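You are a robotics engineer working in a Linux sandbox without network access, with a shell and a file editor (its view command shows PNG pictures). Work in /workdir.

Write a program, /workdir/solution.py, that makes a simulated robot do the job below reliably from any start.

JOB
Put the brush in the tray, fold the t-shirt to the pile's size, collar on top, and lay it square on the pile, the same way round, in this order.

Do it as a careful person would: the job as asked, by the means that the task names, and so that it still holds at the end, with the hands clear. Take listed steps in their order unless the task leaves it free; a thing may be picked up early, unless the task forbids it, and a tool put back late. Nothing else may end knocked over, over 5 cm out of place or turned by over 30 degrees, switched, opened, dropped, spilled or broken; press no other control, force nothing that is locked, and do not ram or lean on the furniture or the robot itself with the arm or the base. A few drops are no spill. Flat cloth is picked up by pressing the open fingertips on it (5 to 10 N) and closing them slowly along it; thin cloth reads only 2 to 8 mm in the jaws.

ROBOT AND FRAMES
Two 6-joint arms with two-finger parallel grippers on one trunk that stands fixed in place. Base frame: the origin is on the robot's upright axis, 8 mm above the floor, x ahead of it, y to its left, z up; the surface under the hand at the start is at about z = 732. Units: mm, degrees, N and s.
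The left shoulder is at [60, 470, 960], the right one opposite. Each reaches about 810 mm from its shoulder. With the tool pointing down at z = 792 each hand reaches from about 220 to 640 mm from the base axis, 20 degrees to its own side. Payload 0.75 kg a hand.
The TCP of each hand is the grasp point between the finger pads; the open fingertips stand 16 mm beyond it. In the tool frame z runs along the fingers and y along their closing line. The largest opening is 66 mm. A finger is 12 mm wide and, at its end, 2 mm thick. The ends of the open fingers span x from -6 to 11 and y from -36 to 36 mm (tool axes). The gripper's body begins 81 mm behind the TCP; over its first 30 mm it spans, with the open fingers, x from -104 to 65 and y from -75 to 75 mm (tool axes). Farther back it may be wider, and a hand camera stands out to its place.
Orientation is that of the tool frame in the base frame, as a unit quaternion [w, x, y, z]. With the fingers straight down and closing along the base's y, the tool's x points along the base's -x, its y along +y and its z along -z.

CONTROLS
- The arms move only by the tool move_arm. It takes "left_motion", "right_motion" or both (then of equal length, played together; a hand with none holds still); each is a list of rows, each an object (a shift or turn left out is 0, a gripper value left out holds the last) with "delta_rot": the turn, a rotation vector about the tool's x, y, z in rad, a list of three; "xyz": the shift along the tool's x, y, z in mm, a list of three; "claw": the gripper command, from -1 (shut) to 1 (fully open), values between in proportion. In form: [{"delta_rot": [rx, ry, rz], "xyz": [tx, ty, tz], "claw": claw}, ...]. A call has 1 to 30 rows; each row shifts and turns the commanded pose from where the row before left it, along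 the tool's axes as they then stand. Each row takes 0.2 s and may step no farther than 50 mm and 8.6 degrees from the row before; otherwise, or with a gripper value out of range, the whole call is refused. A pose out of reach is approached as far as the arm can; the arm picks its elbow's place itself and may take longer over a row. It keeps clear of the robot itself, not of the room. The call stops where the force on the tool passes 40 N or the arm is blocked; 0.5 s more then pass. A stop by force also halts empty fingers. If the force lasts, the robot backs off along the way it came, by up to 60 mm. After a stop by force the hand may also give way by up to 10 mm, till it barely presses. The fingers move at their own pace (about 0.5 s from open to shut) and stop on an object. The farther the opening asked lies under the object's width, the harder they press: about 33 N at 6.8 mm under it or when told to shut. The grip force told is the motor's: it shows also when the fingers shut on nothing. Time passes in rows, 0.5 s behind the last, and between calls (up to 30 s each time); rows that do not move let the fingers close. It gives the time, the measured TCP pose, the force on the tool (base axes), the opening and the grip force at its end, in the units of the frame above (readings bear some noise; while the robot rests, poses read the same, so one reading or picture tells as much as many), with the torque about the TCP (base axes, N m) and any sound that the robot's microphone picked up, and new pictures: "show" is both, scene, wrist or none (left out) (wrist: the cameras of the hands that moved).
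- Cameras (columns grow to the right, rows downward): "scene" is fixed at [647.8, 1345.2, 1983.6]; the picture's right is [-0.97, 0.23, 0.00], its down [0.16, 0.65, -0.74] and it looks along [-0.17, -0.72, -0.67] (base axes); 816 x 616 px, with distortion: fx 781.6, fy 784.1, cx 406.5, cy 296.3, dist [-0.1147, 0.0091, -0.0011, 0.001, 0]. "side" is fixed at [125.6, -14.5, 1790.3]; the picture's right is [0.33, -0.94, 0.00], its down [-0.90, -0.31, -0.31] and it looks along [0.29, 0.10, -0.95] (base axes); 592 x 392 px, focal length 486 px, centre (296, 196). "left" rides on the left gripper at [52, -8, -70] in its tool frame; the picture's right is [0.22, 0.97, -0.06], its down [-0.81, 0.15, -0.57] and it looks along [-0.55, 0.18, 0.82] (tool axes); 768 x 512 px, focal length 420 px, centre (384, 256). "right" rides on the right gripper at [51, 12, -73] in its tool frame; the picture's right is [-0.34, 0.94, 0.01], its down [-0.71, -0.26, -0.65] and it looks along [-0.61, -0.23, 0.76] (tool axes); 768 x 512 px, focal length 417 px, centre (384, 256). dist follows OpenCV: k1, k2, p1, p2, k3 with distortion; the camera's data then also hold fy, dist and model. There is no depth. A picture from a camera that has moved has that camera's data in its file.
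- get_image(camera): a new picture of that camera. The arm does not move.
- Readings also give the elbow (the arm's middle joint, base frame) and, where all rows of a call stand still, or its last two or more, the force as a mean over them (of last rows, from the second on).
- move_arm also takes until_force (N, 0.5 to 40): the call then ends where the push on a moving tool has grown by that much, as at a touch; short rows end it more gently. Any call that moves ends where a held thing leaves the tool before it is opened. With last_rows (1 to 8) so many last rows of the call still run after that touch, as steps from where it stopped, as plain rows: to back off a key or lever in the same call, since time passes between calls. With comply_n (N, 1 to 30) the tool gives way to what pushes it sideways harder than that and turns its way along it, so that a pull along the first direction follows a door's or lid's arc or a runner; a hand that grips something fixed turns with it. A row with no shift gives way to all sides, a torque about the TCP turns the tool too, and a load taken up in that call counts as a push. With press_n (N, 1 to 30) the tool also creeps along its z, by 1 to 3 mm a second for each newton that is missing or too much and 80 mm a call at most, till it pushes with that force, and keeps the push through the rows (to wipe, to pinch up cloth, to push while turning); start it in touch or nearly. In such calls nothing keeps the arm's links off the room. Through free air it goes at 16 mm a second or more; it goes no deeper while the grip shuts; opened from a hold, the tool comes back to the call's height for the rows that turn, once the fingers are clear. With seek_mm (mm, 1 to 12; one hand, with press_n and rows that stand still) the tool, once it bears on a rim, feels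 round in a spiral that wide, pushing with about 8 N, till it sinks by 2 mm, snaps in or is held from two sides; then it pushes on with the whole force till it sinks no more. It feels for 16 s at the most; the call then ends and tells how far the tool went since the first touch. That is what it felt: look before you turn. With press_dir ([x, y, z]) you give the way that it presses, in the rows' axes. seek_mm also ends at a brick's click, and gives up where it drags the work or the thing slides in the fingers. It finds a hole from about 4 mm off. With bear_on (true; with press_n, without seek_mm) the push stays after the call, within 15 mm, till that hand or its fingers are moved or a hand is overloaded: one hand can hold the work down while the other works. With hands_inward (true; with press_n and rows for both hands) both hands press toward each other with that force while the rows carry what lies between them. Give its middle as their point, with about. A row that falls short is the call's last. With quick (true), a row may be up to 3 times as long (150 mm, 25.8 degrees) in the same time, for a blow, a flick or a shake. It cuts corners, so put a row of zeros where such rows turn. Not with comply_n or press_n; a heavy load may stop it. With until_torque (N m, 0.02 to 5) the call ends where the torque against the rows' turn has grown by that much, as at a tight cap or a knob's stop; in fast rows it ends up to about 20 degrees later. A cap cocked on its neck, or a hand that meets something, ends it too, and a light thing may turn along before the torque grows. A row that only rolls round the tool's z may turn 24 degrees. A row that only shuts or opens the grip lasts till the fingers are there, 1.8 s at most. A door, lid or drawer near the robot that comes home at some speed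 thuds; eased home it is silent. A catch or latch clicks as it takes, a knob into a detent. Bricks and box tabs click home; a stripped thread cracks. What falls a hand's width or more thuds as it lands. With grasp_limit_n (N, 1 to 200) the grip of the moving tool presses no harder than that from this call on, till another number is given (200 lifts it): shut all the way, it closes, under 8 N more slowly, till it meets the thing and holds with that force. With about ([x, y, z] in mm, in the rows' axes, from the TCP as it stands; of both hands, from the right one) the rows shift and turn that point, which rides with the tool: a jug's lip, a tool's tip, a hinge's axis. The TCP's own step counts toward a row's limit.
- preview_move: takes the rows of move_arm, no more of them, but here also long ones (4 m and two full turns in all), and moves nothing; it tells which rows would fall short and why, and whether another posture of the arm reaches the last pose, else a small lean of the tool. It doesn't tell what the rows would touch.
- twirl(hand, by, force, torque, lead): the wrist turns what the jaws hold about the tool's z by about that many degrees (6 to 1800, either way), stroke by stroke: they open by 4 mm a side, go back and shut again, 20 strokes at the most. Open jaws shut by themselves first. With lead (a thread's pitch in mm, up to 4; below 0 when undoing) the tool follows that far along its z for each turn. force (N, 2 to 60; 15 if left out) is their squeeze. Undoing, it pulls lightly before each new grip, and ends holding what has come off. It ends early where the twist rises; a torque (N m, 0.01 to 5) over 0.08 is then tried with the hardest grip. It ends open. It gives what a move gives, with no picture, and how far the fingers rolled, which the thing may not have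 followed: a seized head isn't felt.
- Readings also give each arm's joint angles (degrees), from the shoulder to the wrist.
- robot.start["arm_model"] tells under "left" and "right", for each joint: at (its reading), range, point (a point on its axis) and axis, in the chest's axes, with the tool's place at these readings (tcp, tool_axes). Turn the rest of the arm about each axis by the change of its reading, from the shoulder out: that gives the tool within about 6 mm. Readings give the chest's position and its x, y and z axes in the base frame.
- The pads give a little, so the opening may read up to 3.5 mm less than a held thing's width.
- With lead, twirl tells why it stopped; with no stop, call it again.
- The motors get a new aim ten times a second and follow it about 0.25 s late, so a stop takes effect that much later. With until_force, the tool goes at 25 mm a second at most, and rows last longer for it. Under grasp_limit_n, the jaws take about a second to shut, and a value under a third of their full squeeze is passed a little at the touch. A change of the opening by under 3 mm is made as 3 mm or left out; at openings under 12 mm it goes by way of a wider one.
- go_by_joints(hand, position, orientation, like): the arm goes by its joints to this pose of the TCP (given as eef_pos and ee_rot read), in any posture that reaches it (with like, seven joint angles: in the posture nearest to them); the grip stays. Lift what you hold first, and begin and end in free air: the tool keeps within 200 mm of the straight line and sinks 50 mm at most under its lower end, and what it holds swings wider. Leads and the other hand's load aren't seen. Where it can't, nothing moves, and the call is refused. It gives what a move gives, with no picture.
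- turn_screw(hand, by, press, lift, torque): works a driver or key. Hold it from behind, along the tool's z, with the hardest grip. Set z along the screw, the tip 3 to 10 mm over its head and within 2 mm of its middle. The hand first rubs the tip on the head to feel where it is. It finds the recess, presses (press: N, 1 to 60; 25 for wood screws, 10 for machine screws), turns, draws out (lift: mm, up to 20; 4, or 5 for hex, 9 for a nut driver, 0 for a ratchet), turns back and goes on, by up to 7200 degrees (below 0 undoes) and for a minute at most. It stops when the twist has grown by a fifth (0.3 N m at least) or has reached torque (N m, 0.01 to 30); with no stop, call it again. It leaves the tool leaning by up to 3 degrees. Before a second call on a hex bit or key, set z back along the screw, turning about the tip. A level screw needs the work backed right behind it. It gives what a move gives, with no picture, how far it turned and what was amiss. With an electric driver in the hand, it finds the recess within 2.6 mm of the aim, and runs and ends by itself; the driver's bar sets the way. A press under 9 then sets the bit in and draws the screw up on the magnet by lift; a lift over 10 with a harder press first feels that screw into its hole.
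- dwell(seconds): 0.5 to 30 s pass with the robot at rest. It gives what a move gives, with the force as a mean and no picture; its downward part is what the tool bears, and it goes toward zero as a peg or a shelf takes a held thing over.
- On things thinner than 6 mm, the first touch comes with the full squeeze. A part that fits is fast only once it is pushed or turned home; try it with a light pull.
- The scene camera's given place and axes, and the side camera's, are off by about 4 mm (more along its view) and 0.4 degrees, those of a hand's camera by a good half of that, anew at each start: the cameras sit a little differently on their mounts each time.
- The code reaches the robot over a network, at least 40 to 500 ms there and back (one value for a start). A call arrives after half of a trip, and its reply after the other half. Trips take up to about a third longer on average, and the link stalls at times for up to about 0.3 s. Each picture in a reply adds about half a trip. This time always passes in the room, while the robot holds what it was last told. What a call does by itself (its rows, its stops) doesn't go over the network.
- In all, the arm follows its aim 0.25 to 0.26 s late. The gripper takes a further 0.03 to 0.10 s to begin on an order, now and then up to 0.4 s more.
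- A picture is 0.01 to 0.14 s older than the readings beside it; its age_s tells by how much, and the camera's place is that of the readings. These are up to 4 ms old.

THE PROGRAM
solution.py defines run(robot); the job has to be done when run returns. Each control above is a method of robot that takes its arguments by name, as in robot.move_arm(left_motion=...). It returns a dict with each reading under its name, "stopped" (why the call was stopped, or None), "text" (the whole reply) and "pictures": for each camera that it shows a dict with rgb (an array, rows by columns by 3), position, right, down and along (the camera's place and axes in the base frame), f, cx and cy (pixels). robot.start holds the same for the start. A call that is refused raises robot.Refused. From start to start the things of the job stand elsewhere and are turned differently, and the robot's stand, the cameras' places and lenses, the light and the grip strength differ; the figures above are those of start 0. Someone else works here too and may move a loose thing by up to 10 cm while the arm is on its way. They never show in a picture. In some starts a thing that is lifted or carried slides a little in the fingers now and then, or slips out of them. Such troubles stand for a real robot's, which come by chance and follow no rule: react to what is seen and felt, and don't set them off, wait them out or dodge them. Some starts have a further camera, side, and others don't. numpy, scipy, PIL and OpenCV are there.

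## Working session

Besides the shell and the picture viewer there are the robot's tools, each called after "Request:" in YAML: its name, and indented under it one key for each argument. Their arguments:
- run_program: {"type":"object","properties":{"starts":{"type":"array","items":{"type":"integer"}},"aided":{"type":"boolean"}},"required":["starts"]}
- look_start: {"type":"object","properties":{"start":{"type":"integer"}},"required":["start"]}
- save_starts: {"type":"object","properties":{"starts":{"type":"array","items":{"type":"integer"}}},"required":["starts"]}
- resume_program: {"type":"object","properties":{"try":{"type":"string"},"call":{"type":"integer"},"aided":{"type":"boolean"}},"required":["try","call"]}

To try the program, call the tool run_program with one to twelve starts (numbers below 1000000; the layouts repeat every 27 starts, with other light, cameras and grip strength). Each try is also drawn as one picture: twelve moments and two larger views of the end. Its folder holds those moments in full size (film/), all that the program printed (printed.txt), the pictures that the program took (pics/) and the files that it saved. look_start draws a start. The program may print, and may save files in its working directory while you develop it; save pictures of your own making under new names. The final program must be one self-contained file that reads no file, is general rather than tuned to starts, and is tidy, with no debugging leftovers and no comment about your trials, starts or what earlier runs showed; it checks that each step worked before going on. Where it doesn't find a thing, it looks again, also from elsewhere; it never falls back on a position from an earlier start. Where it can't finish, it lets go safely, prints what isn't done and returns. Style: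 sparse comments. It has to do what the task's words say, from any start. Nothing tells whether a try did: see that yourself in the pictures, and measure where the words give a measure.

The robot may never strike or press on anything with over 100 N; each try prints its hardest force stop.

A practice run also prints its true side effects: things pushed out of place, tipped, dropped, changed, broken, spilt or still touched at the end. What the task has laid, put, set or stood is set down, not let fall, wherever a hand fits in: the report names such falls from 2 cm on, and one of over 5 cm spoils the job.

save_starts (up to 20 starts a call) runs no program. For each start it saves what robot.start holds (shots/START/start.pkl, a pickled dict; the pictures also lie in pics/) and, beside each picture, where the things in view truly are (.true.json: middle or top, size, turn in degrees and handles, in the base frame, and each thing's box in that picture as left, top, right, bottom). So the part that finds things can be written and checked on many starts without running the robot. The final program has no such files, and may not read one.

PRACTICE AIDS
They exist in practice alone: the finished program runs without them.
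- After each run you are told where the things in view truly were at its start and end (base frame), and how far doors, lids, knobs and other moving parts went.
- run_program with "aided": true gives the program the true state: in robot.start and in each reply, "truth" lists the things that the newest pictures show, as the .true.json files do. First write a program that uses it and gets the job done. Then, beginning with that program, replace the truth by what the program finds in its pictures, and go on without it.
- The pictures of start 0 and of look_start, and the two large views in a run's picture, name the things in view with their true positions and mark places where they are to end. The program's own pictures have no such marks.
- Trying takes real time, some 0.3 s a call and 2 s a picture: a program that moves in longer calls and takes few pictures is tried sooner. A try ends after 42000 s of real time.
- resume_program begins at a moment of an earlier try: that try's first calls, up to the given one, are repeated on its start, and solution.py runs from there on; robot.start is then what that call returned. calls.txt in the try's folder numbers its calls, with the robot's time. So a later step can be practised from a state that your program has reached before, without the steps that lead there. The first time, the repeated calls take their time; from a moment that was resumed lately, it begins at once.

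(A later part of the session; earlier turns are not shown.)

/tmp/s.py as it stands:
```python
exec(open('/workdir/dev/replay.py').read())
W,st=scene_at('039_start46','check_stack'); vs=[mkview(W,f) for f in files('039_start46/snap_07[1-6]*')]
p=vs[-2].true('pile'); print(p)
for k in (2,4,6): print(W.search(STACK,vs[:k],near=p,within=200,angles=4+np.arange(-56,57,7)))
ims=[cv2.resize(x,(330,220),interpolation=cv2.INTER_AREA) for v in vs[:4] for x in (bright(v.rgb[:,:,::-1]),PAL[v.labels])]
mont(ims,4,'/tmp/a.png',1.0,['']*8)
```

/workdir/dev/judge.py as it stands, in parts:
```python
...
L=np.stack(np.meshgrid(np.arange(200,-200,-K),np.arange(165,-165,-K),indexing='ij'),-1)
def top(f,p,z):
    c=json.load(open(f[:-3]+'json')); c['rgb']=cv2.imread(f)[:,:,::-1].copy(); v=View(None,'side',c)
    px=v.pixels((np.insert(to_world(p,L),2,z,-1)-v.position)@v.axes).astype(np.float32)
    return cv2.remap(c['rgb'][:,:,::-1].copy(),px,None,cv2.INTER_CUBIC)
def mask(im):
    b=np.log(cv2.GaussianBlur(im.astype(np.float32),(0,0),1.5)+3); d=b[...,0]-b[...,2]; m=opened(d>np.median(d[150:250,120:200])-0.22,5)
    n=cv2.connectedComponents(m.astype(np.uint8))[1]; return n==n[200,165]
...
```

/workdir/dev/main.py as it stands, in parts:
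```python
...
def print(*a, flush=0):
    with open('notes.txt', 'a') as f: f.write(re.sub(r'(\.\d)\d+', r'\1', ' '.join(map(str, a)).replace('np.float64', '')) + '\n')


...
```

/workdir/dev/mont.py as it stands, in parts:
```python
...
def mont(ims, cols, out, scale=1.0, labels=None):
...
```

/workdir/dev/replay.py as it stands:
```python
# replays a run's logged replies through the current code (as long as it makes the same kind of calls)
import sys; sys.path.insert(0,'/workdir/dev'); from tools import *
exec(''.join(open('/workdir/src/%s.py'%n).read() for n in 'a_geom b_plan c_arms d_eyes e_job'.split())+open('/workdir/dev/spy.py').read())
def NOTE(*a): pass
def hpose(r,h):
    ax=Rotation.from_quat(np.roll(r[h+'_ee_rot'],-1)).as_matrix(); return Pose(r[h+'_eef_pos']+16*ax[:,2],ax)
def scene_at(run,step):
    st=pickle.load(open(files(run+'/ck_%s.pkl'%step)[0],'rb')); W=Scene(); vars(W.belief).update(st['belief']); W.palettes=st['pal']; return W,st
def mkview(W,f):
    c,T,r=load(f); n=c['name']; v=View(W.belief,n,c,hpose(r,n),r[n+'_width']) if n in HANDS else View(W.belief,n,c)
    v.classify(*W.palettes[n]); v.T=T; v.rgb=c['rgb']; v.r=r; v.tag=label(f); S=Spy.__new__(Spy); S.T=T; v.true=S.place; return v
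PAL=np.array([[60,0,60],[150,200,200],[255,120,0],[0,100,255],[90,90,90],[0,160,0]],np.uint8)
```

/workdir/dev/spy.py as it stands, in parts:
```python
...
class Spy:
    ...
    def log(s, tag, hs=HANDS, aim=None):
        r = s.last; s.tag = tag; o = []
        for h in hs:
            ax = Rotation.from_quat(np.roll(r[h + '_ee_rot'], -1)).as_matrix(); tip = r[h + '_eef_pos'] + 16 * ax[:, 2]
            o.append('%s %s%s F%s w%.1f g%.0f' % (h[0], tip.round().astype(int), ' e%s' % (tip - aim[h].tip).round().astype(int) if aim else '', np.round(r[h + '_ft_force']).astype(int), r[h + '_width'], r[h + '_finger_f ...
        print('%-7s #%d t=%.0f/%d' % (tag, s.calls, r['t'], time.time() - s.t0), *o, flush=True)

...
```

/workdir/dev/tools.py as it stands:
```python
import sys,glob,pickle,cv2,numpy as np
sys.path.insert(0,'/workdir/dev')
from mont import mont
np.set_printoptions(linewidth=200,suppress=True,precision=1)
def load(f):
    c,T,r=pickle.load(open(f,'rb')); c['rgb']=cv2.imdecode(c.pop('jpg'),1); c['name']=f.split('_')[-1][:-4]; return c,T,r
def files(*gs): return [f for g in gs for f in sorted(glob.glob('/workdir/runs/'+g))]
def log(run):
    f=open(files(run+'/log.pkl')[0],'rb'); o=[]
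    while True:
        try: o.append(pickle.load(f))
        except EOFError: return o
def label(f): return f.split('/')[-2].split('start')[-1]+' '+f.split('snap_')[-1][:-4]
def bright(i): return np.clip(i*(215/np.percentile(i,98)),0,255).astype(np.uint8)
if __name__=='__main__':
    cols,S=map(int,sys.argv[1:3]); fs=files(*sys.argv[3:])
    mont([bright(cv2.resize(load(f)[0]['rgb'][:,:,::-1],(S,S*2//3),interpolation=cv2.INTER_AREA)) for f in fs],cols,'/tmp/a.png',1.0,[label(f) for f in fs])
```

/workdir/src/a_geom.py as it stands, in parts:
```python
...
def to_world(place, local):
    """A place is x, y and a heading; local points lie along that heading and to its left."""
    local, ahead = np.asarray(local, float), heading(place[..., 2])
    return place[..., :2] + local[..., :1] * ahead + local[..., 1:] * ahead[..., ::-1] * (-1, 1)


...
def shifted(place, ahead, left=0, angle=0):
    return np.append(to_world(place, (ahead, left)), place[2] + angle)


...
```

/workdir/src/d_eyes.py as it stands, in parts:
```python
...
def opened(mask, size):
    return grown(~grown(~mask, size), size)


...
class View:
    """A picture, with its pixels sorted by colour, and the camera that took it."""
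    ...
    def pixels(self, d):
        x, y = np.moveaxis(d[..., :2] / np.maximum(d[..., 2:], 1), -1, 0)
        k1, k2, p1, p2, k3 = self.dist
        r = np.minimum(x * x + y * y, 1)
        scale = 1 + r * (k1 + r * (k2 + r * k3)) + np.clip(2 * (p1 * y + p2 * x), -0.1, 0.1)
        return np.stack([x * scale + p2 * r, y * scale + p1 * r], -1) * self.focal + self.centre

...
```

View /tmp/a1.png

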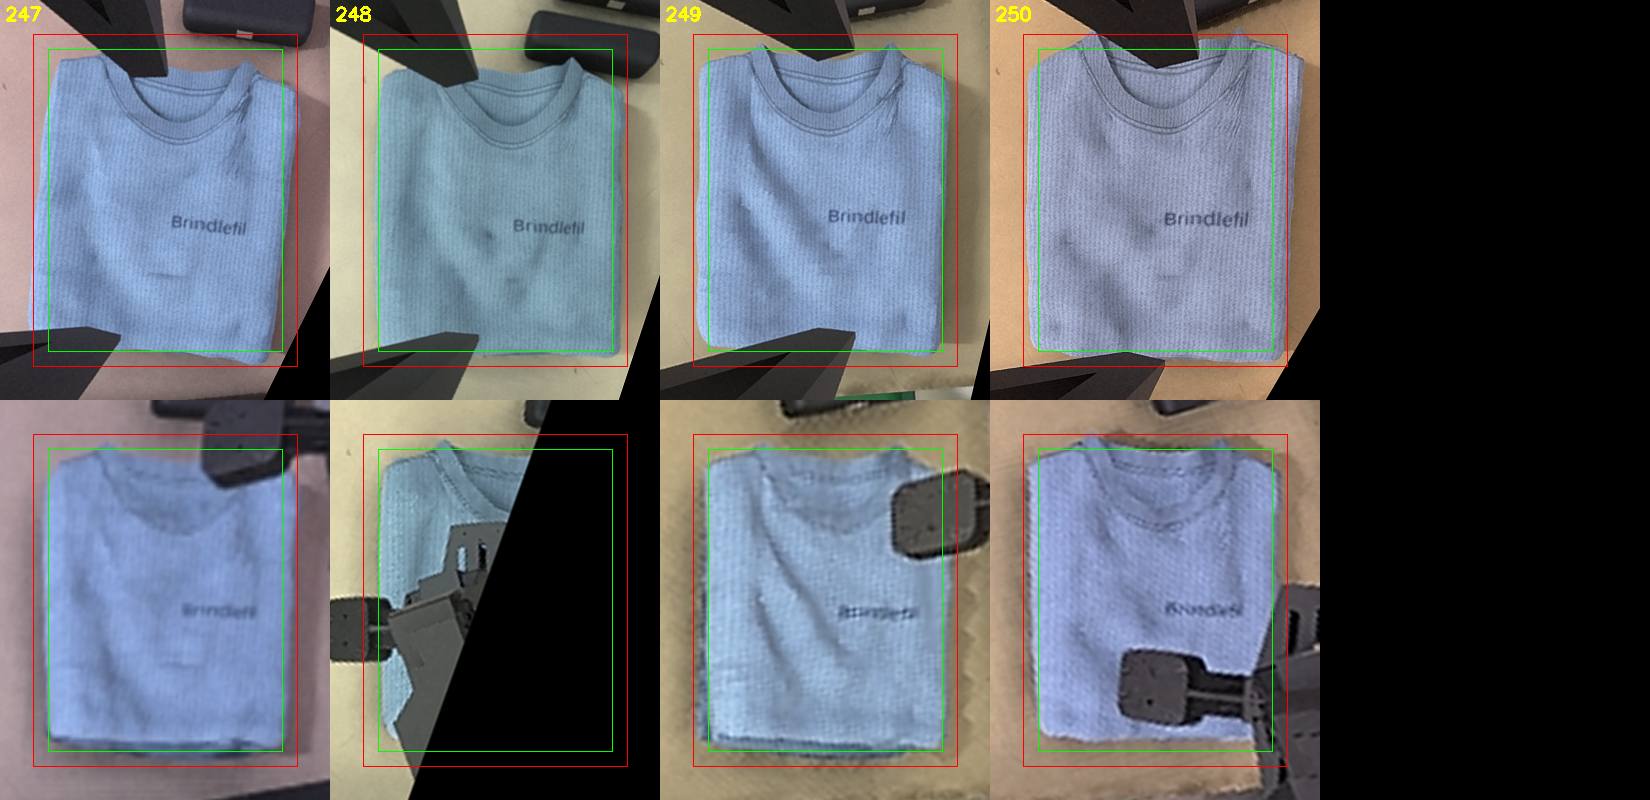

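View /tmp/a2.png

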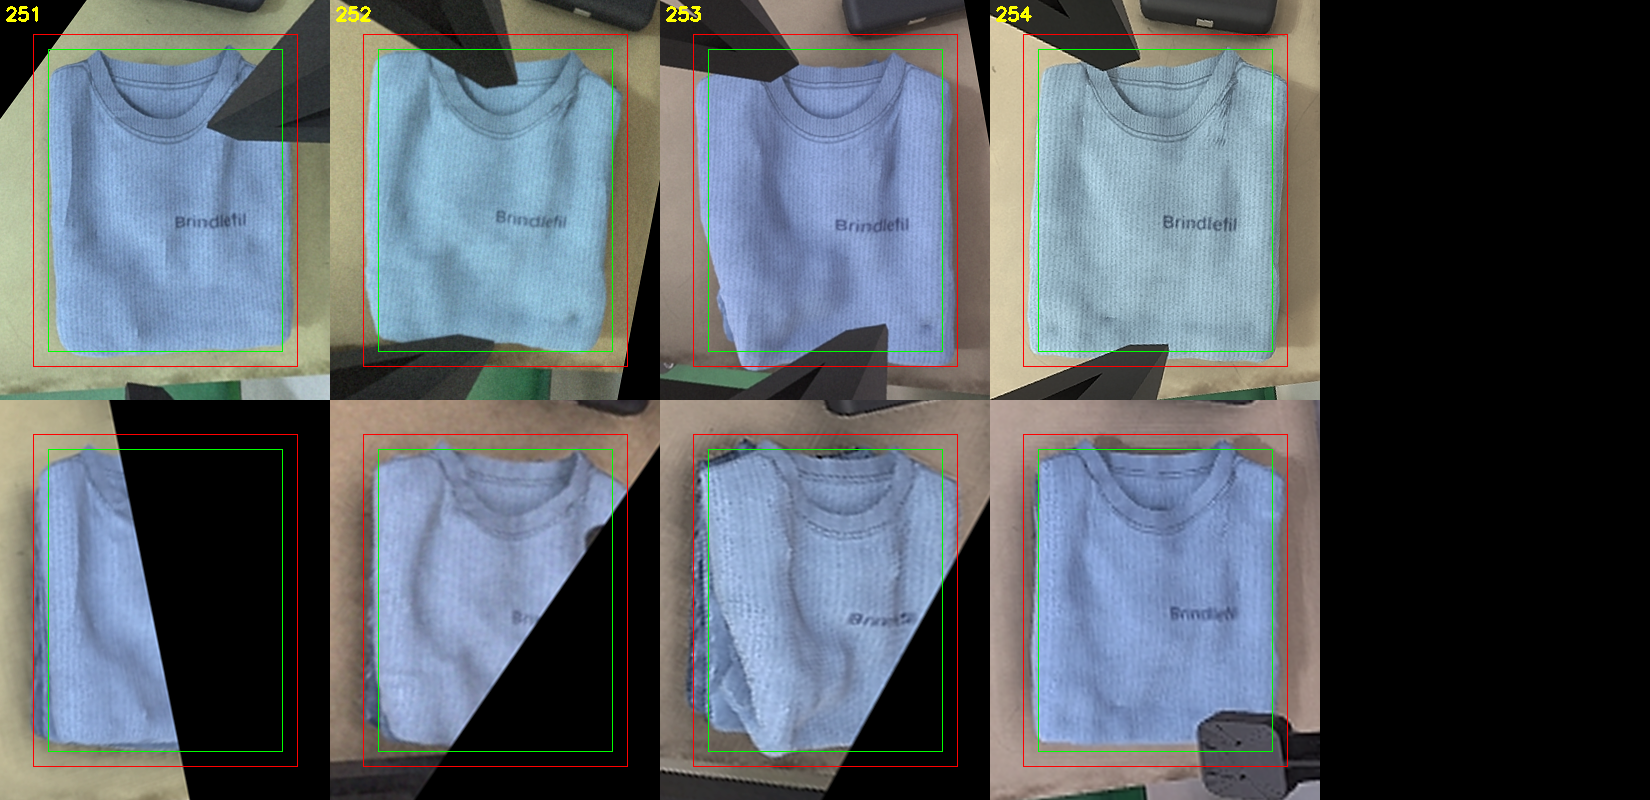

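View /tmp/a3.png

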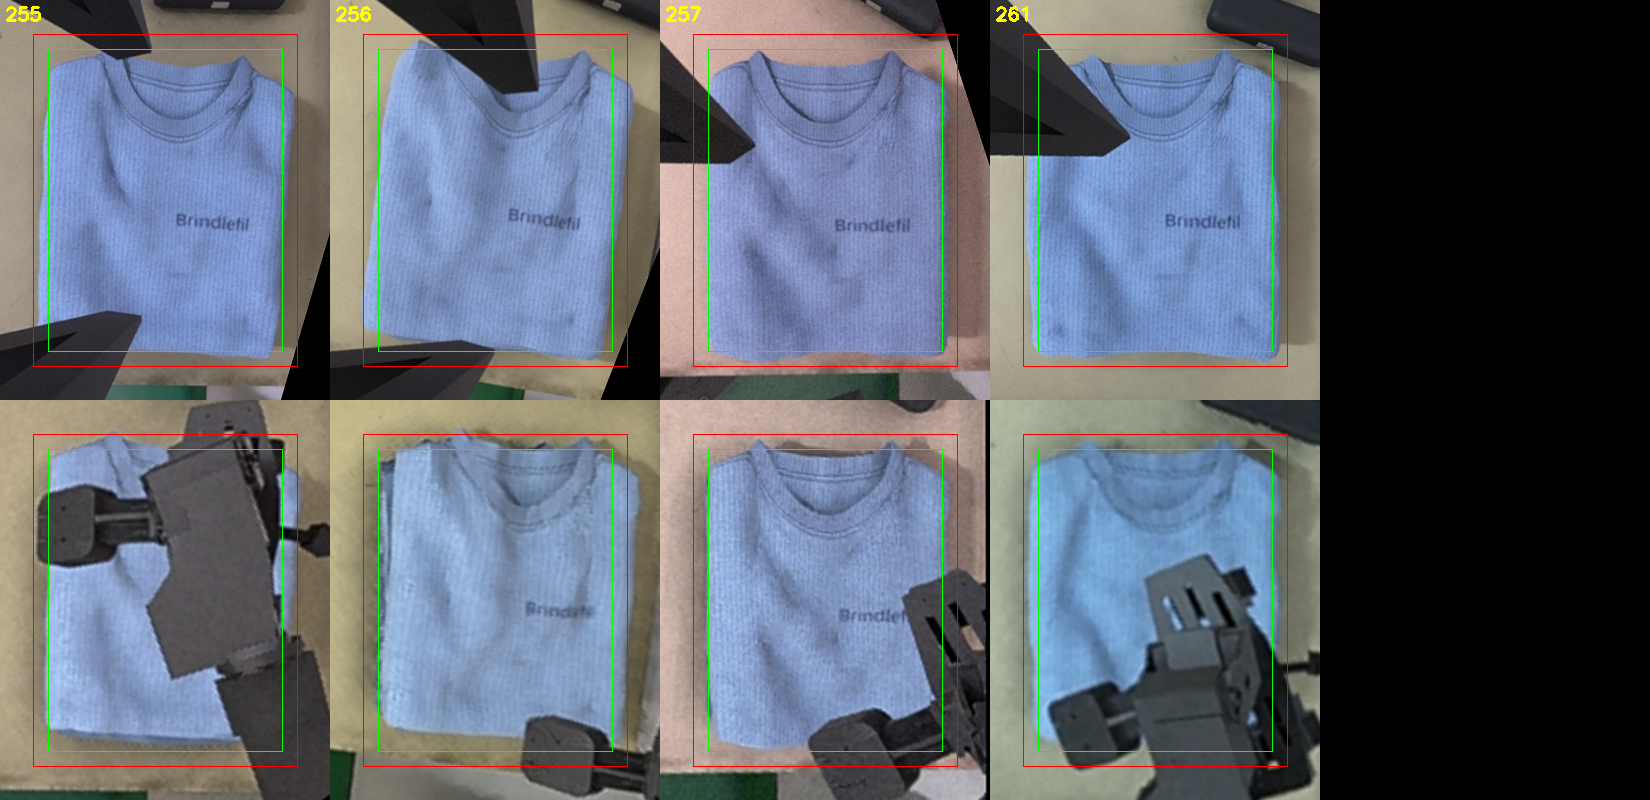

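```bash
cd /workdir && ls runs/061_start253/pics | tail -60 | grep png | tr '\n' ' '; echo; ls runs/061_start250/pics | tail -50 | grep png | tr '\n' ' '; echo; ls runs/061_start250/film; cat dev/mont.py; sed -n '/def mont/,/^def /p' dev/tools.py; tail -75 runs/061_start253/calls.txt | cut -c1-90 | head -40
```

```text
161_right.png 162_scene.png 163_side.png 166_left.png 167_right.png 171_left.png 172_right.png 173_scene.png 174_side.png 193_right.png 194_scene.png 195_side.png 206_right.png 207_scene.png 208_side.png 219_right.png 220_scene.png 221_side.png 230_right.png 231_scene.png 232_side.png 240_right.png 241_scene.png 242_side.png 254_right.png 255_scene.png 256_side.png 265_right.png 266_scene.png 267_side.png 
152_side.png 155_left.png 156_right.png 160_left.png 161_right.png 162_scene.png 163_side.png 182_right.png 183_scene.png 184_side.png 195_right.png 196_scene.png 197_side.png 209_right.png 210_scene.png 211_side.png 222_right.png 223_scene.png 224_side.png 233_right.png 234_scene.png 235_side.png 244_right.png 245_scene.png 246_side.png 
00_0s.png
01_15s.png
02_38s.png
03_65s.png
04_87s.png
05_105s.png
06_138s.png
07_156s.png
08_179s.png
09_236s.png
10_280s.png
11_311s.png
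import cv2, numpy as np, sys
def mont(ims, cols, out, scale=1.0, labels=None):
    ims=[cv2.imread(i) if isinstance(i,str) else i for i in ims]
    ims=[cv2.resize(i,None,fx=scale,fy=scale,interpolation=cv2.INTER_AREA) for i in ims]
    h=max(i.shape[0] for i in ims); w=max(i.shape[1] for i in ims)
    rows=(len(ims)+cols-1)//cols
    M=np.zeros((rows*h,cols*w,3),np.uint8)
    for k,i in enumerate(ims):
        if i.ndim==2: i=cv2.cvtColor(i,cv2.COLOR_GRAY2BGR)
        M[k//cols*h:k//cols*h+i.shape[0],k%cols*w:k%cols*w+i.shape[1]]=i
        if labels: cv2.putText(M,str(labels[k]),(k%cols*w+5,k//cols*h+20),0,0.6,(0,255,255),2)
    cv2.imwrite(out,M)
if __name__=='__main__':
    mont(sys.argv[4:],int(sys.argv[2]),sys.argv[1],float(sys.argv[3]),[s.split('/')[-1][:-4] for s in sys.argv[4:]])
169 229.4 s move_arm
170 231.2 s move_arm
171 231.3 s get_image
172 231.4 s get_image
173 231.6 s get_image
174 237.5 s move_arm
175 238.2 s move_arm
176 240.2 s move_arm
177 242.0 s move_arm
178 243.2 s move_arm
179 244.0 s move_arm
180 246.0 s move_arm
181 247.5 s move_arm
182 249.5 s move_arm
183 249.6 s get_image
184 249.7 s get_image
185 249.9 s get_image
186 258.3 s move_arm
187 259.5 s move_arm
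188 260.2 s move_arm
189 261.2 s move_arm
190 262.8 s move_arm
191 264.6 s move_arm
192 266.2 s move_arm
193 268.0 s move_arm
194 270.0 s move_arm
195 270.1 s get_image
196 270.2 s get_image
197 270.4 s get_image
198 274.2 s move_arm
199 275.4 s move_arm
200 276.1 s move_arm
201 277.3 s move_arm
202 278.7 s move_arm
203 280.1 s move_arm
204 281.8 s move_arm
205 284.0 s move_arm
206 284.1 s get_image
207 284.2 s get_image
208 284.4 s get_image
```

View /workdir/runs/061_start253/film.png

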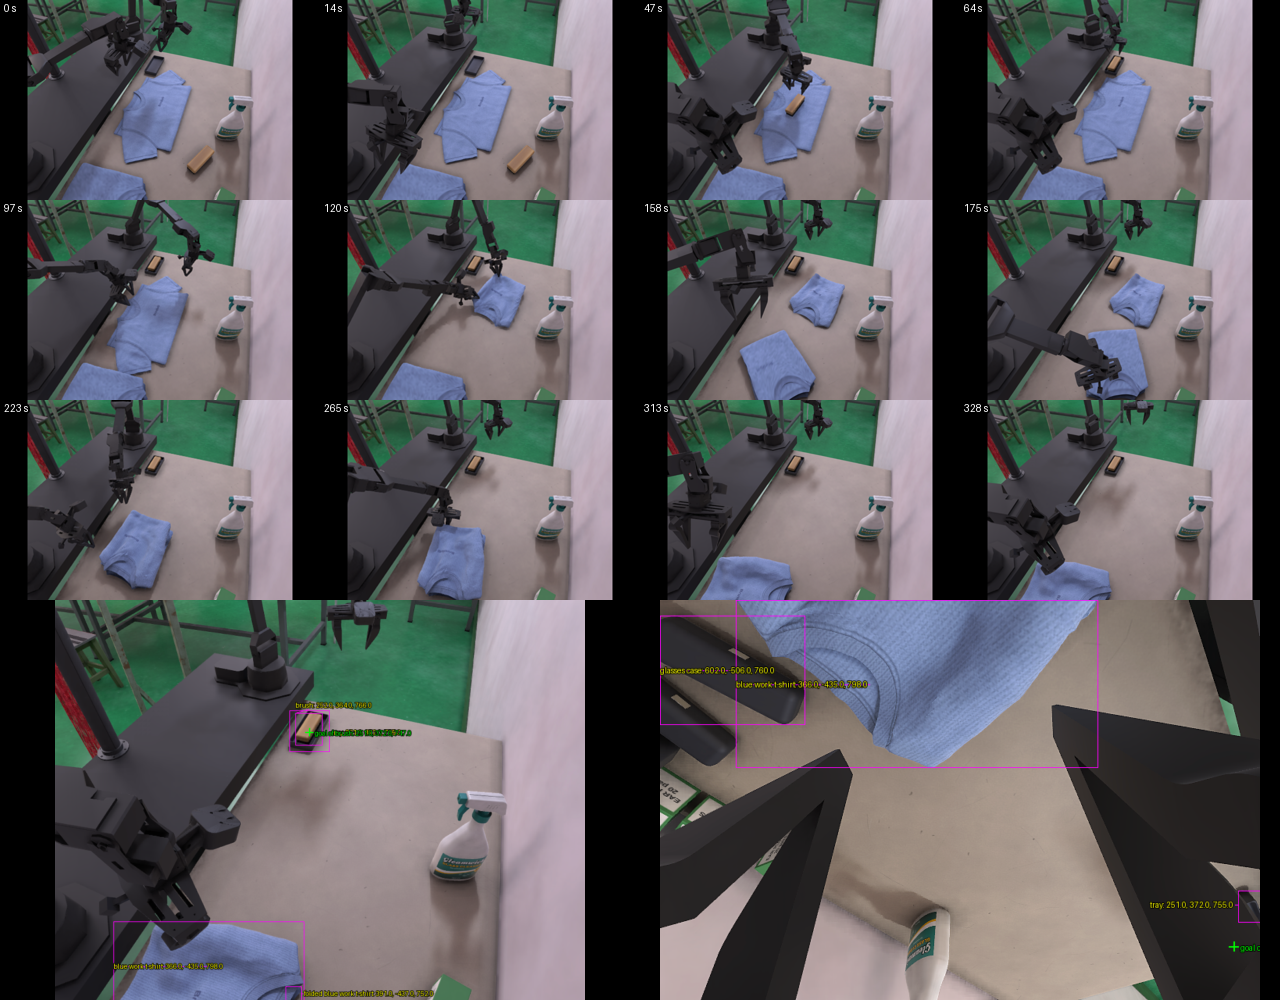

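```bash
cd /workdir && cat > dev/prepost.py <<'EOF'
exec(open('/workdir/dev/replay.py').read())
d='/workdir/runs/061_start253/pics/'
ims=[];labs=[]
for n in ('193_right','195_side','206_right','208_side','265_right','267_side'):
    im=bright(cv2.imread(d+n+'.png')); im=cv2.resize(im,(768,int(768*im.shape[0]/im.shape[1]))); ims.append(im); labs.append(n)
mont(ims,2,'/tmp/a.png',1.0,labs)
EOF
python3 dev/prepost.py
cat > dev/fixedsize.py <<'EOF'
# width of the stack's silhouette as the side camera sees it at the end, by rows along the pile
exec(open('/workdir/dev/judge.py').read().split("for l in open")[0])
for l in open('/workdir/dev/ends_%s.txt'%run):
    s,sx,sy,nx,ny,px,py,pz,yaw=map(int,l.split())
    if sys.argv[2:] and str(s) not in sys.argv[2:]: continue
    p=np.array([px,py,yaw+90.]); d='%s_start%d/pics/'%(run,s)
    for cam in ('side','right'):
        m=mask(top(files(d+'*%s.png'%cam)[-1],p,pz+20))
        print(s,cam,'across',[(int(L[r][m[r]][:,1].max()),int(L[r][m[r]][:,1].min())) for r in (80,140,200,240,320) if m[r].any()],'along',[(int(L[:,c][m[:,c]][:,0].max()),int(L[:,c][m[:,c]][:,0].min())) for c in (70,100,165)])
EOF
python3 dev/fixedsize.py 061 247 249 250 254 256 257 261
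```

```text
247 side across [(116, -129), (122, -128), (120, -126), (121, -124), (119, -120)] along [(140, -144), (152, -148), (140, -157)]
247 right across [(110, -113), (121, -130), (127, -123), (130, -118), (134, -110)] along [(142, -127), (146, -129), (128, -149)]
249 side across [(119, -103), (119, -70), (122, -123), (123, -120), (127, -119)] along [(142, -146), (153, -149), (140, -156)]
249 right across [(109, -137), (109, -136), (112, -134), (112, -131), (109, -129)] along [(148, -136), (154, -139), (153, -122)]
250 side across [(125, -122), (124, -119), (123, -123), (122, -113), (115, -95)] along [(148, -135), (164, -139), (148, -138)]Traceback (most recent call last):
  File "/workdir/dev/fixedsize.py", line 9, in <module>
    print(s,cam,'across',[(int(L[r][m[r]][:,1].max()),int(L[r][m[r]][:,1].min())) for r in (80,140,200,240,320) if m[r].any()],'along',[(int(L[:,c][m[:,c]][:,0].max()),int(L[:,c][m[:,c]][:,0].min())) for c in (70,100,165)])
                                                                                                                                             ~~~~~~~~~~~~~~~~~~~~~~~^^
    return umr_maximum(a, axis, None, out, keepdims, initial, where)
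ValueError: zero-size array to reduction operation maximum which has no identity
```

View /tmp/a.png

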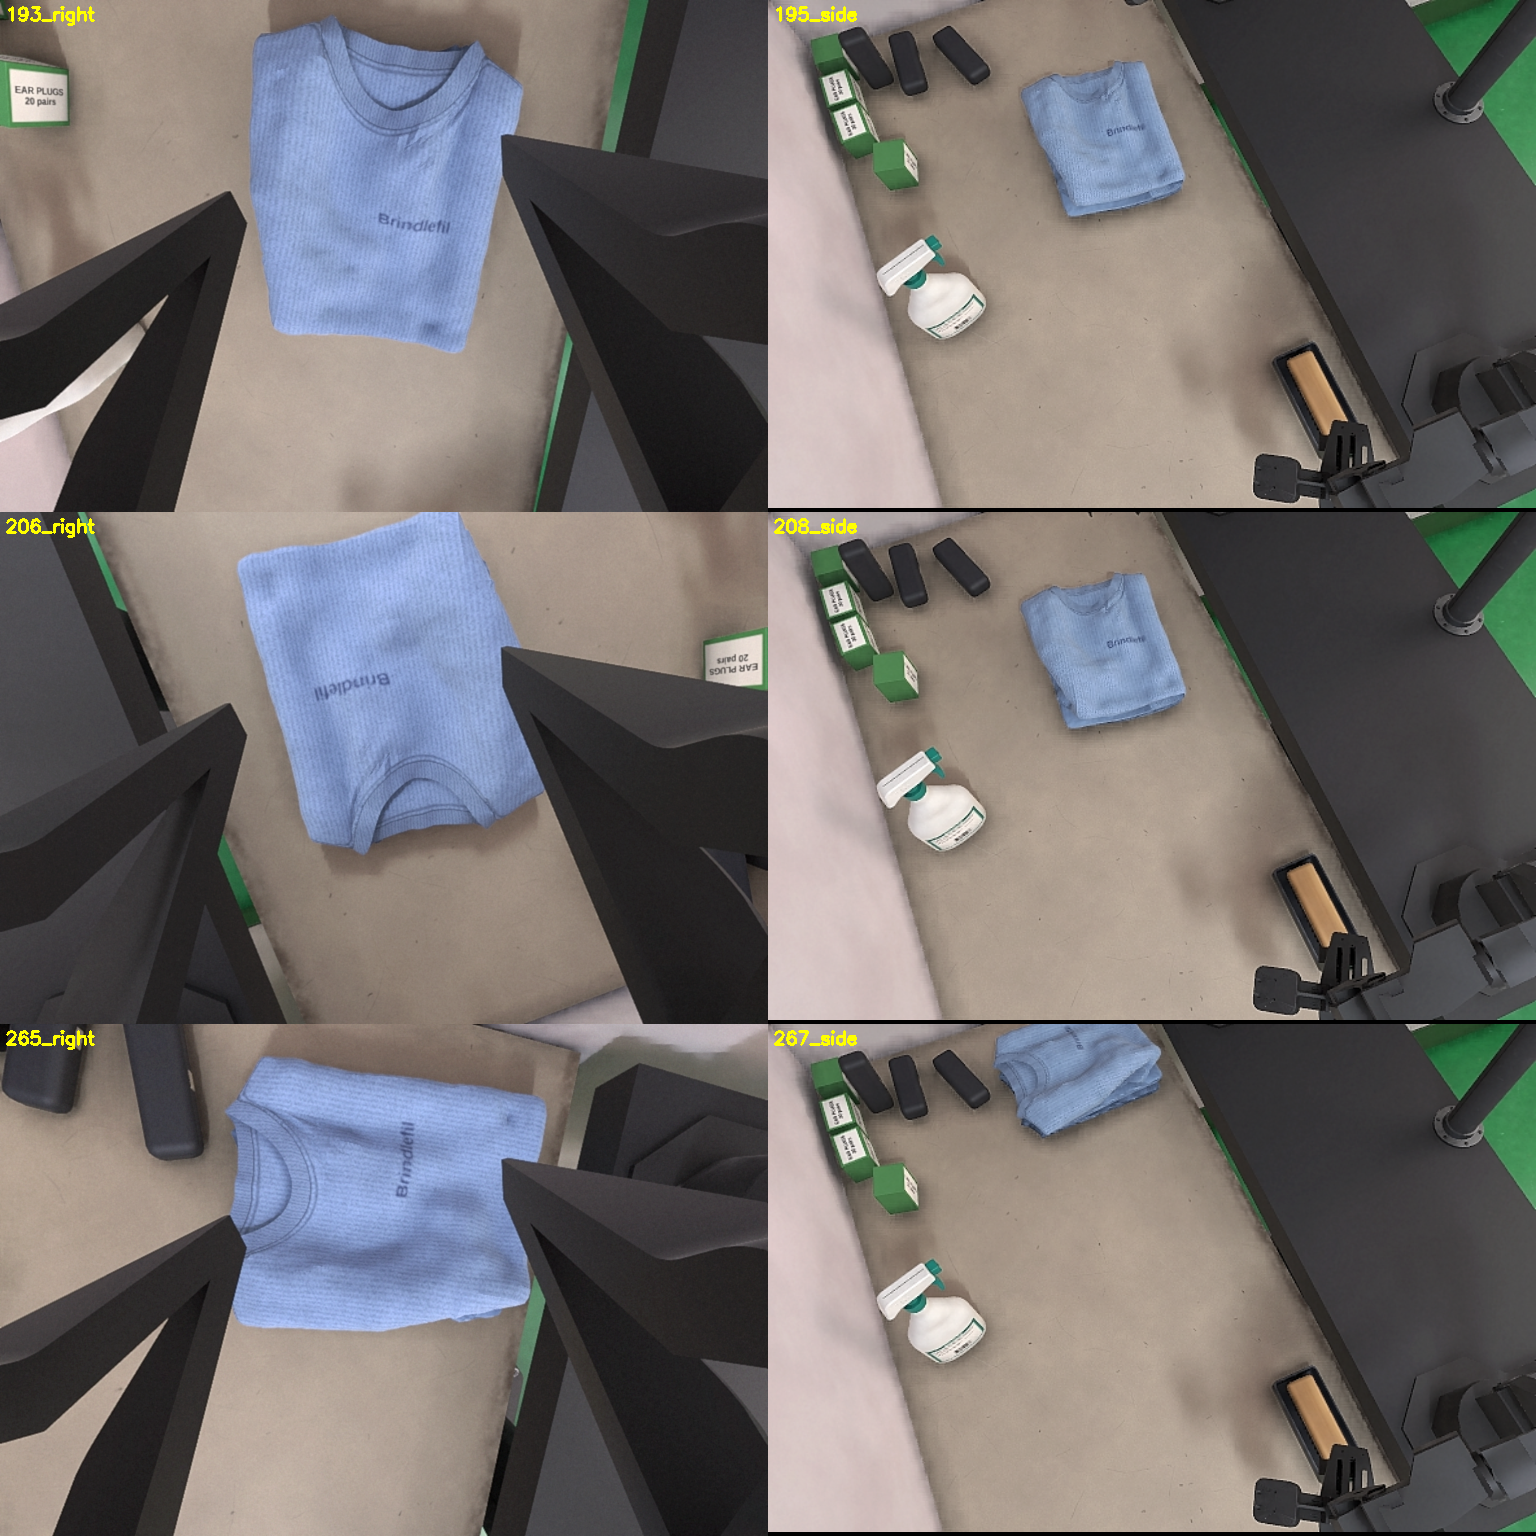

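```bash
cd /workdir; cat > dev/prepost.py <<'EOF'
# prepost.py RUN starts: side-camera crops just before and after the pats
exec(open('/workdir/dev/replay.py').read()); import json
run=sys.argv[1]; ims=[];labs=[]
L=np.stack(np.meshgrid(np.arange(220,-220,-1.15),np.arange(185,-185,-1.15),indexing='ij'),-1)
def top(f,p,z):
    c=json.load(open(f[:-3]+'json')); c['rgb']=cv2.imread(f)[:,:,::-1].copy(); v=View(None,'side',c)
    px=v.pixels((np.insert(to_world(p,L),2,z,-1)-v.position)@v.axes).astype(np.float32)
    return cv2.remap(c['rgb'][:,:,::-1].copy(),px,None,cv2.INTER_CUBIC)
for s in sys.argv[2:]:
    d='%s_start%s/pics/'%(run,s); num=lambda f:int(f.split('/')[-1][:3])
    last=num(files(d+'*left.png')[-1]); fs=[f for f in files(d+'*side.png') if num(f)>last+5][:2]
    p=np.array([410,-220,-95.])
    for _ in range(2):
        b=np.log(top(fs[0],p,790).astype(np.float32)+3); dd=b[...,0]-b[...,2]; m=opened(dd>np.median(dd[160:220,140:190])-0.2,7); p=shifted(p,*L[m].mean(0))
    ims.append(np.vstack([bright(top(f,p,790)) for f in fs])); labs.append(s)
mont(ims,6,'/tmp/a.png',1.0,labs)
EOF
python3 dev/prepost.py 061 247 248 249 250 251 252; cp /tmp/a.png /tmp/a1.png; python3 dev/prepost.py 061 253 254 255 256 257 261; cp /tmp/a.png /tmp/a2.png; grep -h -A0 'PAT before\|PAT (-115, 70)\|PAT (-115, -65)' runs/059_start*/notes.txt | cut -c1-140
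```

```text
PAT before [[-143,-109,21],[127,-114,11],[-142,114,19],[131,117,14]] top 37.0 mid [-8, 0, 11] open 28 pile [ 418. -247.  -97.]
--
PAT (-115, 70) [[-144,-109,20],[127,-114,11],[-141,115,16],[130,117,14]] top 32.0 mid [-8, 0, 10] open 28 pile [ 418. -247.  -97.]
--
PAT (-115, -65) [[-142,-112,9],[127,-115,10],[-140,116,17],[130,117,14]] top 27.0 mid [-8, 0, 10] open 28 pile [ 418. -247.  -97.]
--
PAT before [[-147,-107,22],[129,-116,8],[-123,97,18],[134,116,9]] top 48.0 mid [-4, -1, 13] open 27 pile [ 408. -215.  -95.]
--
PAT (-115, 70) [[-147,-107,21],[129,-116,8],[-111,102,6],[133,116,9]] top 46.0 mid [-4, -1, 12] open 27 pile [ 408. -215.  -95.]
--
PAT (-115, -65) [[-147,-109,14],[129,-116,7],[-110,103,7],[133,116,10]] top 39.0 mid [-3, -1, 11] open 27 pile [ 408. -215.  -95.]
--
PAT before [[-146,-110,22],[127,-118,18],[-125,107,23],[143,111,13]] top 38.0 mid [-2, 0, 11] open 27 pile [ 426. -246. -102.]
--
PAT (-115, 70) [[-146,-110,22],[127,-118,18],[-120,106,11],[138,116,4]] top 35.0 mid [-2, 0, 10] open 27 pile [ 426. -246. -102.]
--
PAT (-115, -65) [[-145,-112,19],[128,-119,17],[-117,106,15],[138,116,4]] top 33.0 mid [-1, -1, 10] open 27 pile [ 426. -246. -102.]
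--
PAT before [[-139,-107,24],[129,-109,5],[-135,106,13],[135,118,12]] top 33.0 mid [-4, 4, 11] open 27 pile [ 409. -242.  -96.]
--
PAT (-115, 70) [[-139,-107,24],[129,-109,5],[-132,109,12],[136,118,12]] top 31.0 mid [-4, 4, 10] open 27 pile [ 409. -242.  -96.]
--
PAT (-115, -65) [[-138,-110,15],[129,-109,5],[-129,108,13],[135,118,12]] top 32.0 mid [-4, 3, 10] open 27 pile [ 409. -242.  -96.]
--
PAT before [[-132,-108,19],[137,-115,10],[-141,98,25],[135,114,17]] top 39.0 mid [-3, -2, 11] open 27 pile [ 436. -217.  -92.]
--
PAT (-115, 70) [[-133,-108,18],[137,-115,10],[-139,98,20],[136,114,17]] top 32.0 mid [-3, -2, 11] open 27 pile [ 436. -217.  -92.]
--
PAT (-115, -65) [[-131,-112,9],[138,-115,9],[-137,96,27],[135,114,18]] top 32.0 mid [-2, -3, 10] open 27 pile [ 436. -217.  -92.]
--
PAT before [[-142,-108,31],[122,-117,14],[-132,114,20],[136,116,14]] top 35.0 mid [-5, 0, 10] open 27 pile [ 409. -209.  -91.]
--
PAT (-115, 70) [[-142,-108,31],[122,-117,13],[-132,113,19],[136,116,15]] top 35.0 mid [-5, 0, 10] open 27 pile [ 409. -209.  -91.]
--
PAT (-115, -65) [[-144,-113,21],[121,-117,13],[-132,113,20],[135,116,15]] top 29.0 mid [-6, 0, 9] open 27 pile [ 409. -210.  -91.]
--
PAT before [[-140,-107,20],[127,-114,7],[-124,107,28],[131,120,5]] top 46.0 mid [-2, 1, 11] open 26 pile [ 413. -234.  -94.]
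--
PAT (-115, 70) [[-140,-106,20],[127,-114,7],[-110,114,16],[131,120,5]] top 38.0 mid [-2, 1, 11] open 26 pile [ 413. -234.  -94.]
--
PAT (-115, -65) [[-139,-107,16],[127,-114,6],[-116,110,10],[131,120,6]] top 38.0 mid [-2, 0, 10] open 26 pile [ 413. -234.  -94.]
--
PAT before [[-153,-110,24],[118,-121,15],[-142,97,39],[131,112,13]] top 50.0 mid [-12, -3, 11] open 28 pile [ 411. -251.  -93.]
--
PAT (-115, 70) [[-153,-110,23],[118,-121,14],[-140,97,19],[131,112,14]] top 33.0 mid [-11, -3, 10] open 28 pile [ 411. -251.  -93.]
--
PAT (-115, -65) [[-154,-113,14],[119,-122,13],[-140,97,26],[131,112,14]] top 35.0 mid [-11, -3, 10] open 28 pile [ 411. -251.  -93.]
```

View /tmp/a1.png

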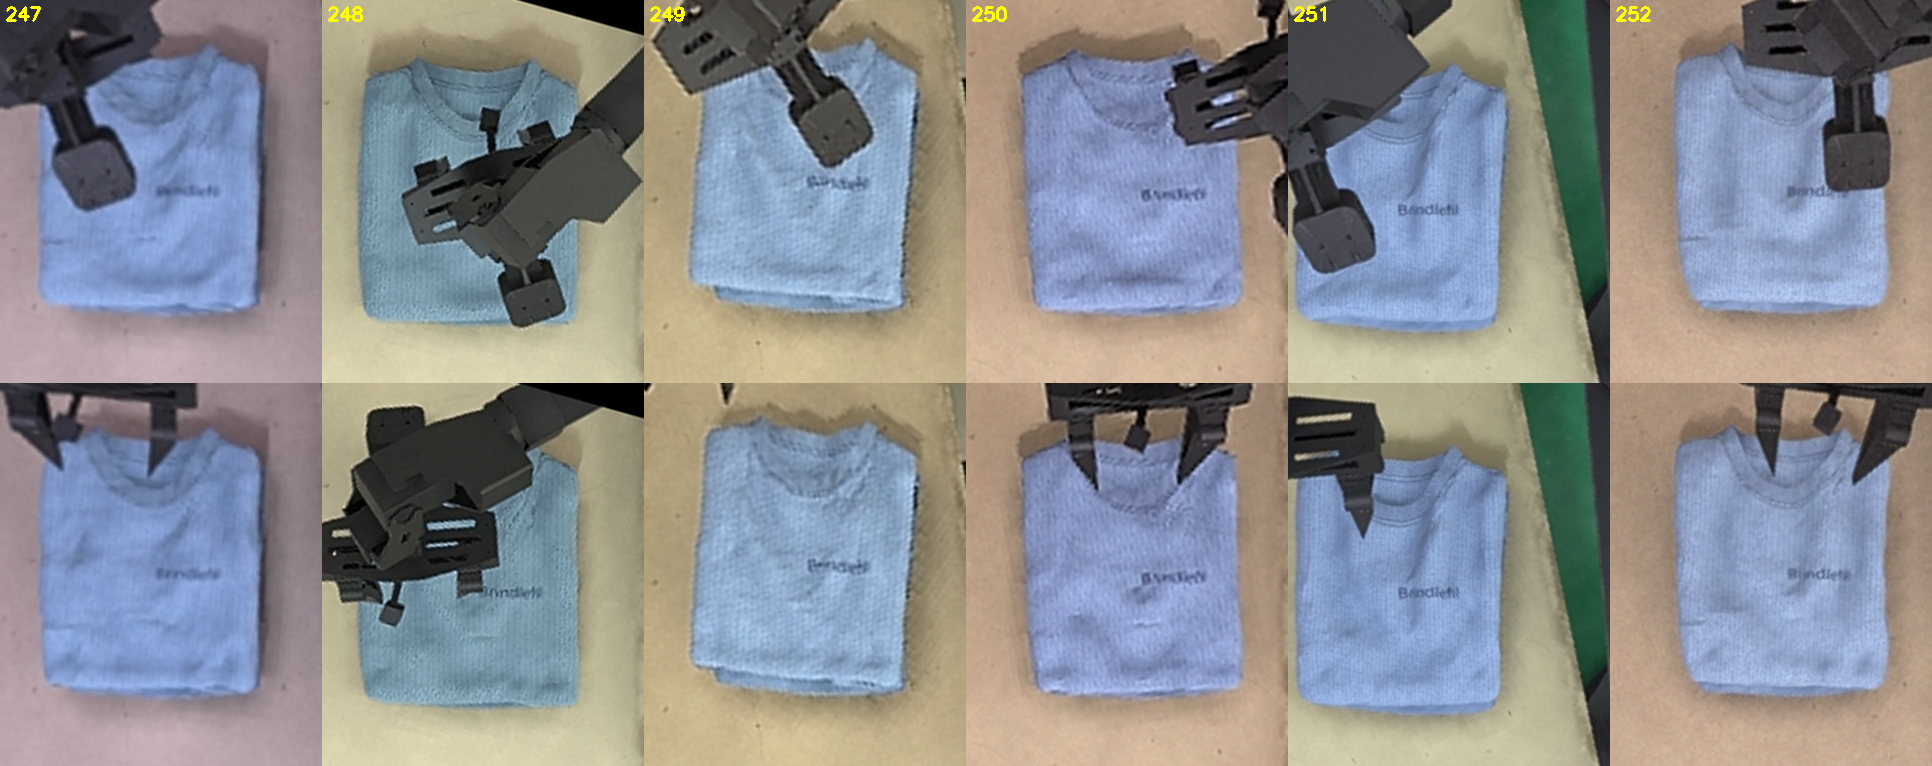

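View /tmp/a2.png

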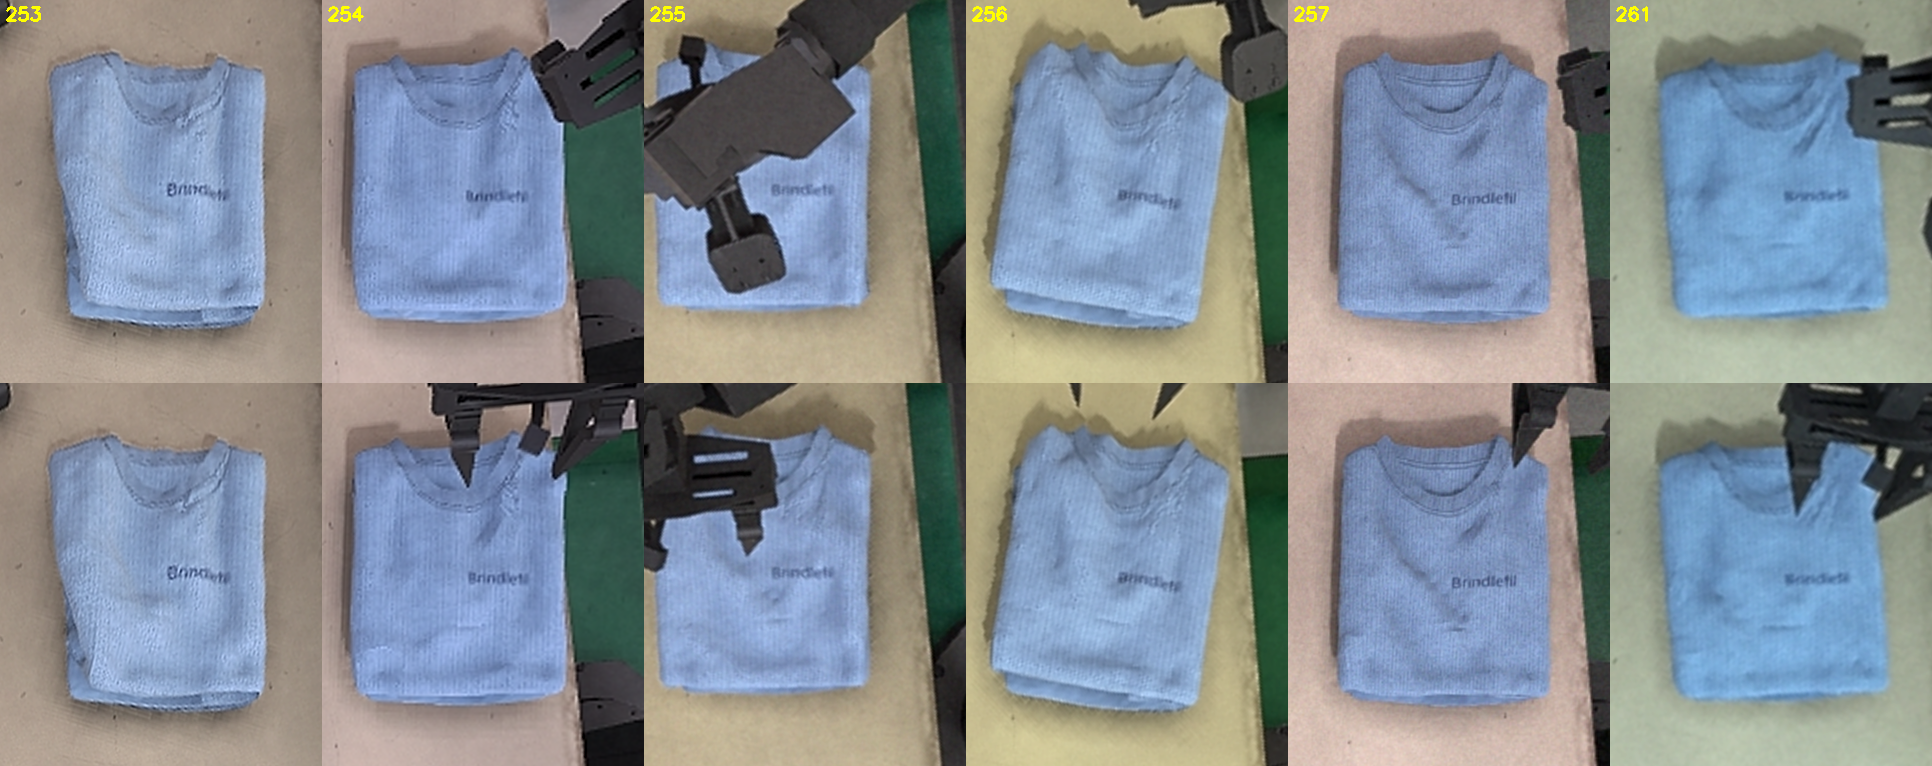

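```bash
cd /workdir && cat dev/spy.py && sed -n 160,174p runs/061_start253/calls.txt && for s in 256 254 249 252; do echo $s $(awk '{print $1,$4}' runs/061_start$s/calls.txt | awk '$2=="dwell"{d=$1} {a[$1]=$2} END{for(i=d;i<d+30;i++) if(a[i]=="get_image"){print i+2; exit}}'); done
```

```text
# ---------------------------------------------------------------- development only
import os, pickle, time
np.set_printoptions(linewidth=200, suppress=True, precision=1)


class Spy:
    """Wraps the robot: logs stops, keeps the truth, stores pictures."""
    def __init__(s, robot):
        s.r = robot; s.start = robot.start; s.Refused = robot.Refused; s.T = {}; s.t0 = time.time(); s.n = 0; s.calls = 0
        s.last = robot.start; s.tag = 'start'; s.note(robot.start); globals()['SPY'] = s

    def note(s, r):
        for t in r.get('truth', []):
            n = t['name']
            if n == 'tray' and 'top' in t: continue
            if n == 'blue work t-shirt': n = 'shirt'
            if n.startswith('folded'): continue
            s.T[n] = t
        zt = s.T.get('tray', {}).get('foot_top_z', [738])[0]
        for t in r.get('truth', []):
            if t['name'].startswith('folded'): s.T['pile' if t['centre'][2] > zt + 21 else 'pile0'] = t
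        for c, p in (r.get('pictures') or {}).items():
            q = dict(p); q['jpg'] = cv2.imencode('.png', q.pop('rgb'), [cv2.IMWRITE_PNG_COMPRESSION, 1])[1]
            pickle.dump((q, dict(s.T), {k: v for k, v in s.last.items() if k not in ('pictures', 'truth', 'arm_model')}), open('snap_%03d_%s_%s.pkl' % (s.n, s.tag, c), 'wb')); s.n += 1

    def __getattr__(s, name):
        def call(**kw):
            r = getattr(s.r, name)(**kw); s.calls += 1
            if 'left_eef_pos' in r:
                s.last = r
                odd = [l[:170] for l in r['text'].split('\n') if not l.startswith(('left_', 'right_', 't:', 'chest', 'stops so far', 'hardest press')) and 'allow a turn' not in l and 'pics/' not in l and 'truth' not in l]
                if odd: print('   !', s.calls, s.tag, odd)
                pickle.dump((name, kw, {k: v for k, v in r.items() if k != 'pictures'}), open('log.pkl', 'ab'))
            s.note(r)
            return r
        return call

    def log(s, tag, hs=HANDS, aim=None):
        r = s.last; s.tag = tag; o = []
        for h in hs:
            ax = Rotation.from_quat(np.roll(r[h + '_ee_rot'], -1)).as_matrix(); tip = r[h + '_eef_pos'] + 16 * ax[:, 2]
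            o.append('%s %s%s F%s w%.1f g%.0f' % (h[0], tip.round().astype(int), ' e%s' % (tip - aim[h].tip).round().astype(int) if aim else '', np.round(r[h + '_ft_force']).astype(int), r[h + '_width'], r[h + '_finger_force']))
        print('%-7s #%d t=%.0f/%d' % (tag, s.calls, r['t'], time.time() - s.t0), *o, flush=True)

    def place(s, n):
        t = s.T[n]
        if n != 'shirt': return np.array([*t['centre'][:2], wrap(t['yaw'] + 90)])
        c = np.array(t['corners'])[:, :2]; m = c.mean(0)
        es = [c[i] - c[i - 1] + c[i - 3] - c[i - 2] for i in range(4)]
        return np.array([*m, bearing(max(es, key=lambda e: e @ (t['neck'][:2] - m) / norm(e)))])
160 206.2 s move_arm
161 211.3 s move_arm
162 212.1 s move_arm
163 213.2 s dwell
164 219.9 s move_arm
165 220.7 s move_arm
166 221.6 s move_arm
167 223.4 s move_arm
168 227.8 s move_arm
169 229.4 s move_arm
170 231.2 s move_arm
171 231.3 s get_image
172 231.4 s get_image
173 231.6 s get_image
174 237.5 s move_arm
256 185
254 173
249 186
252 172
```

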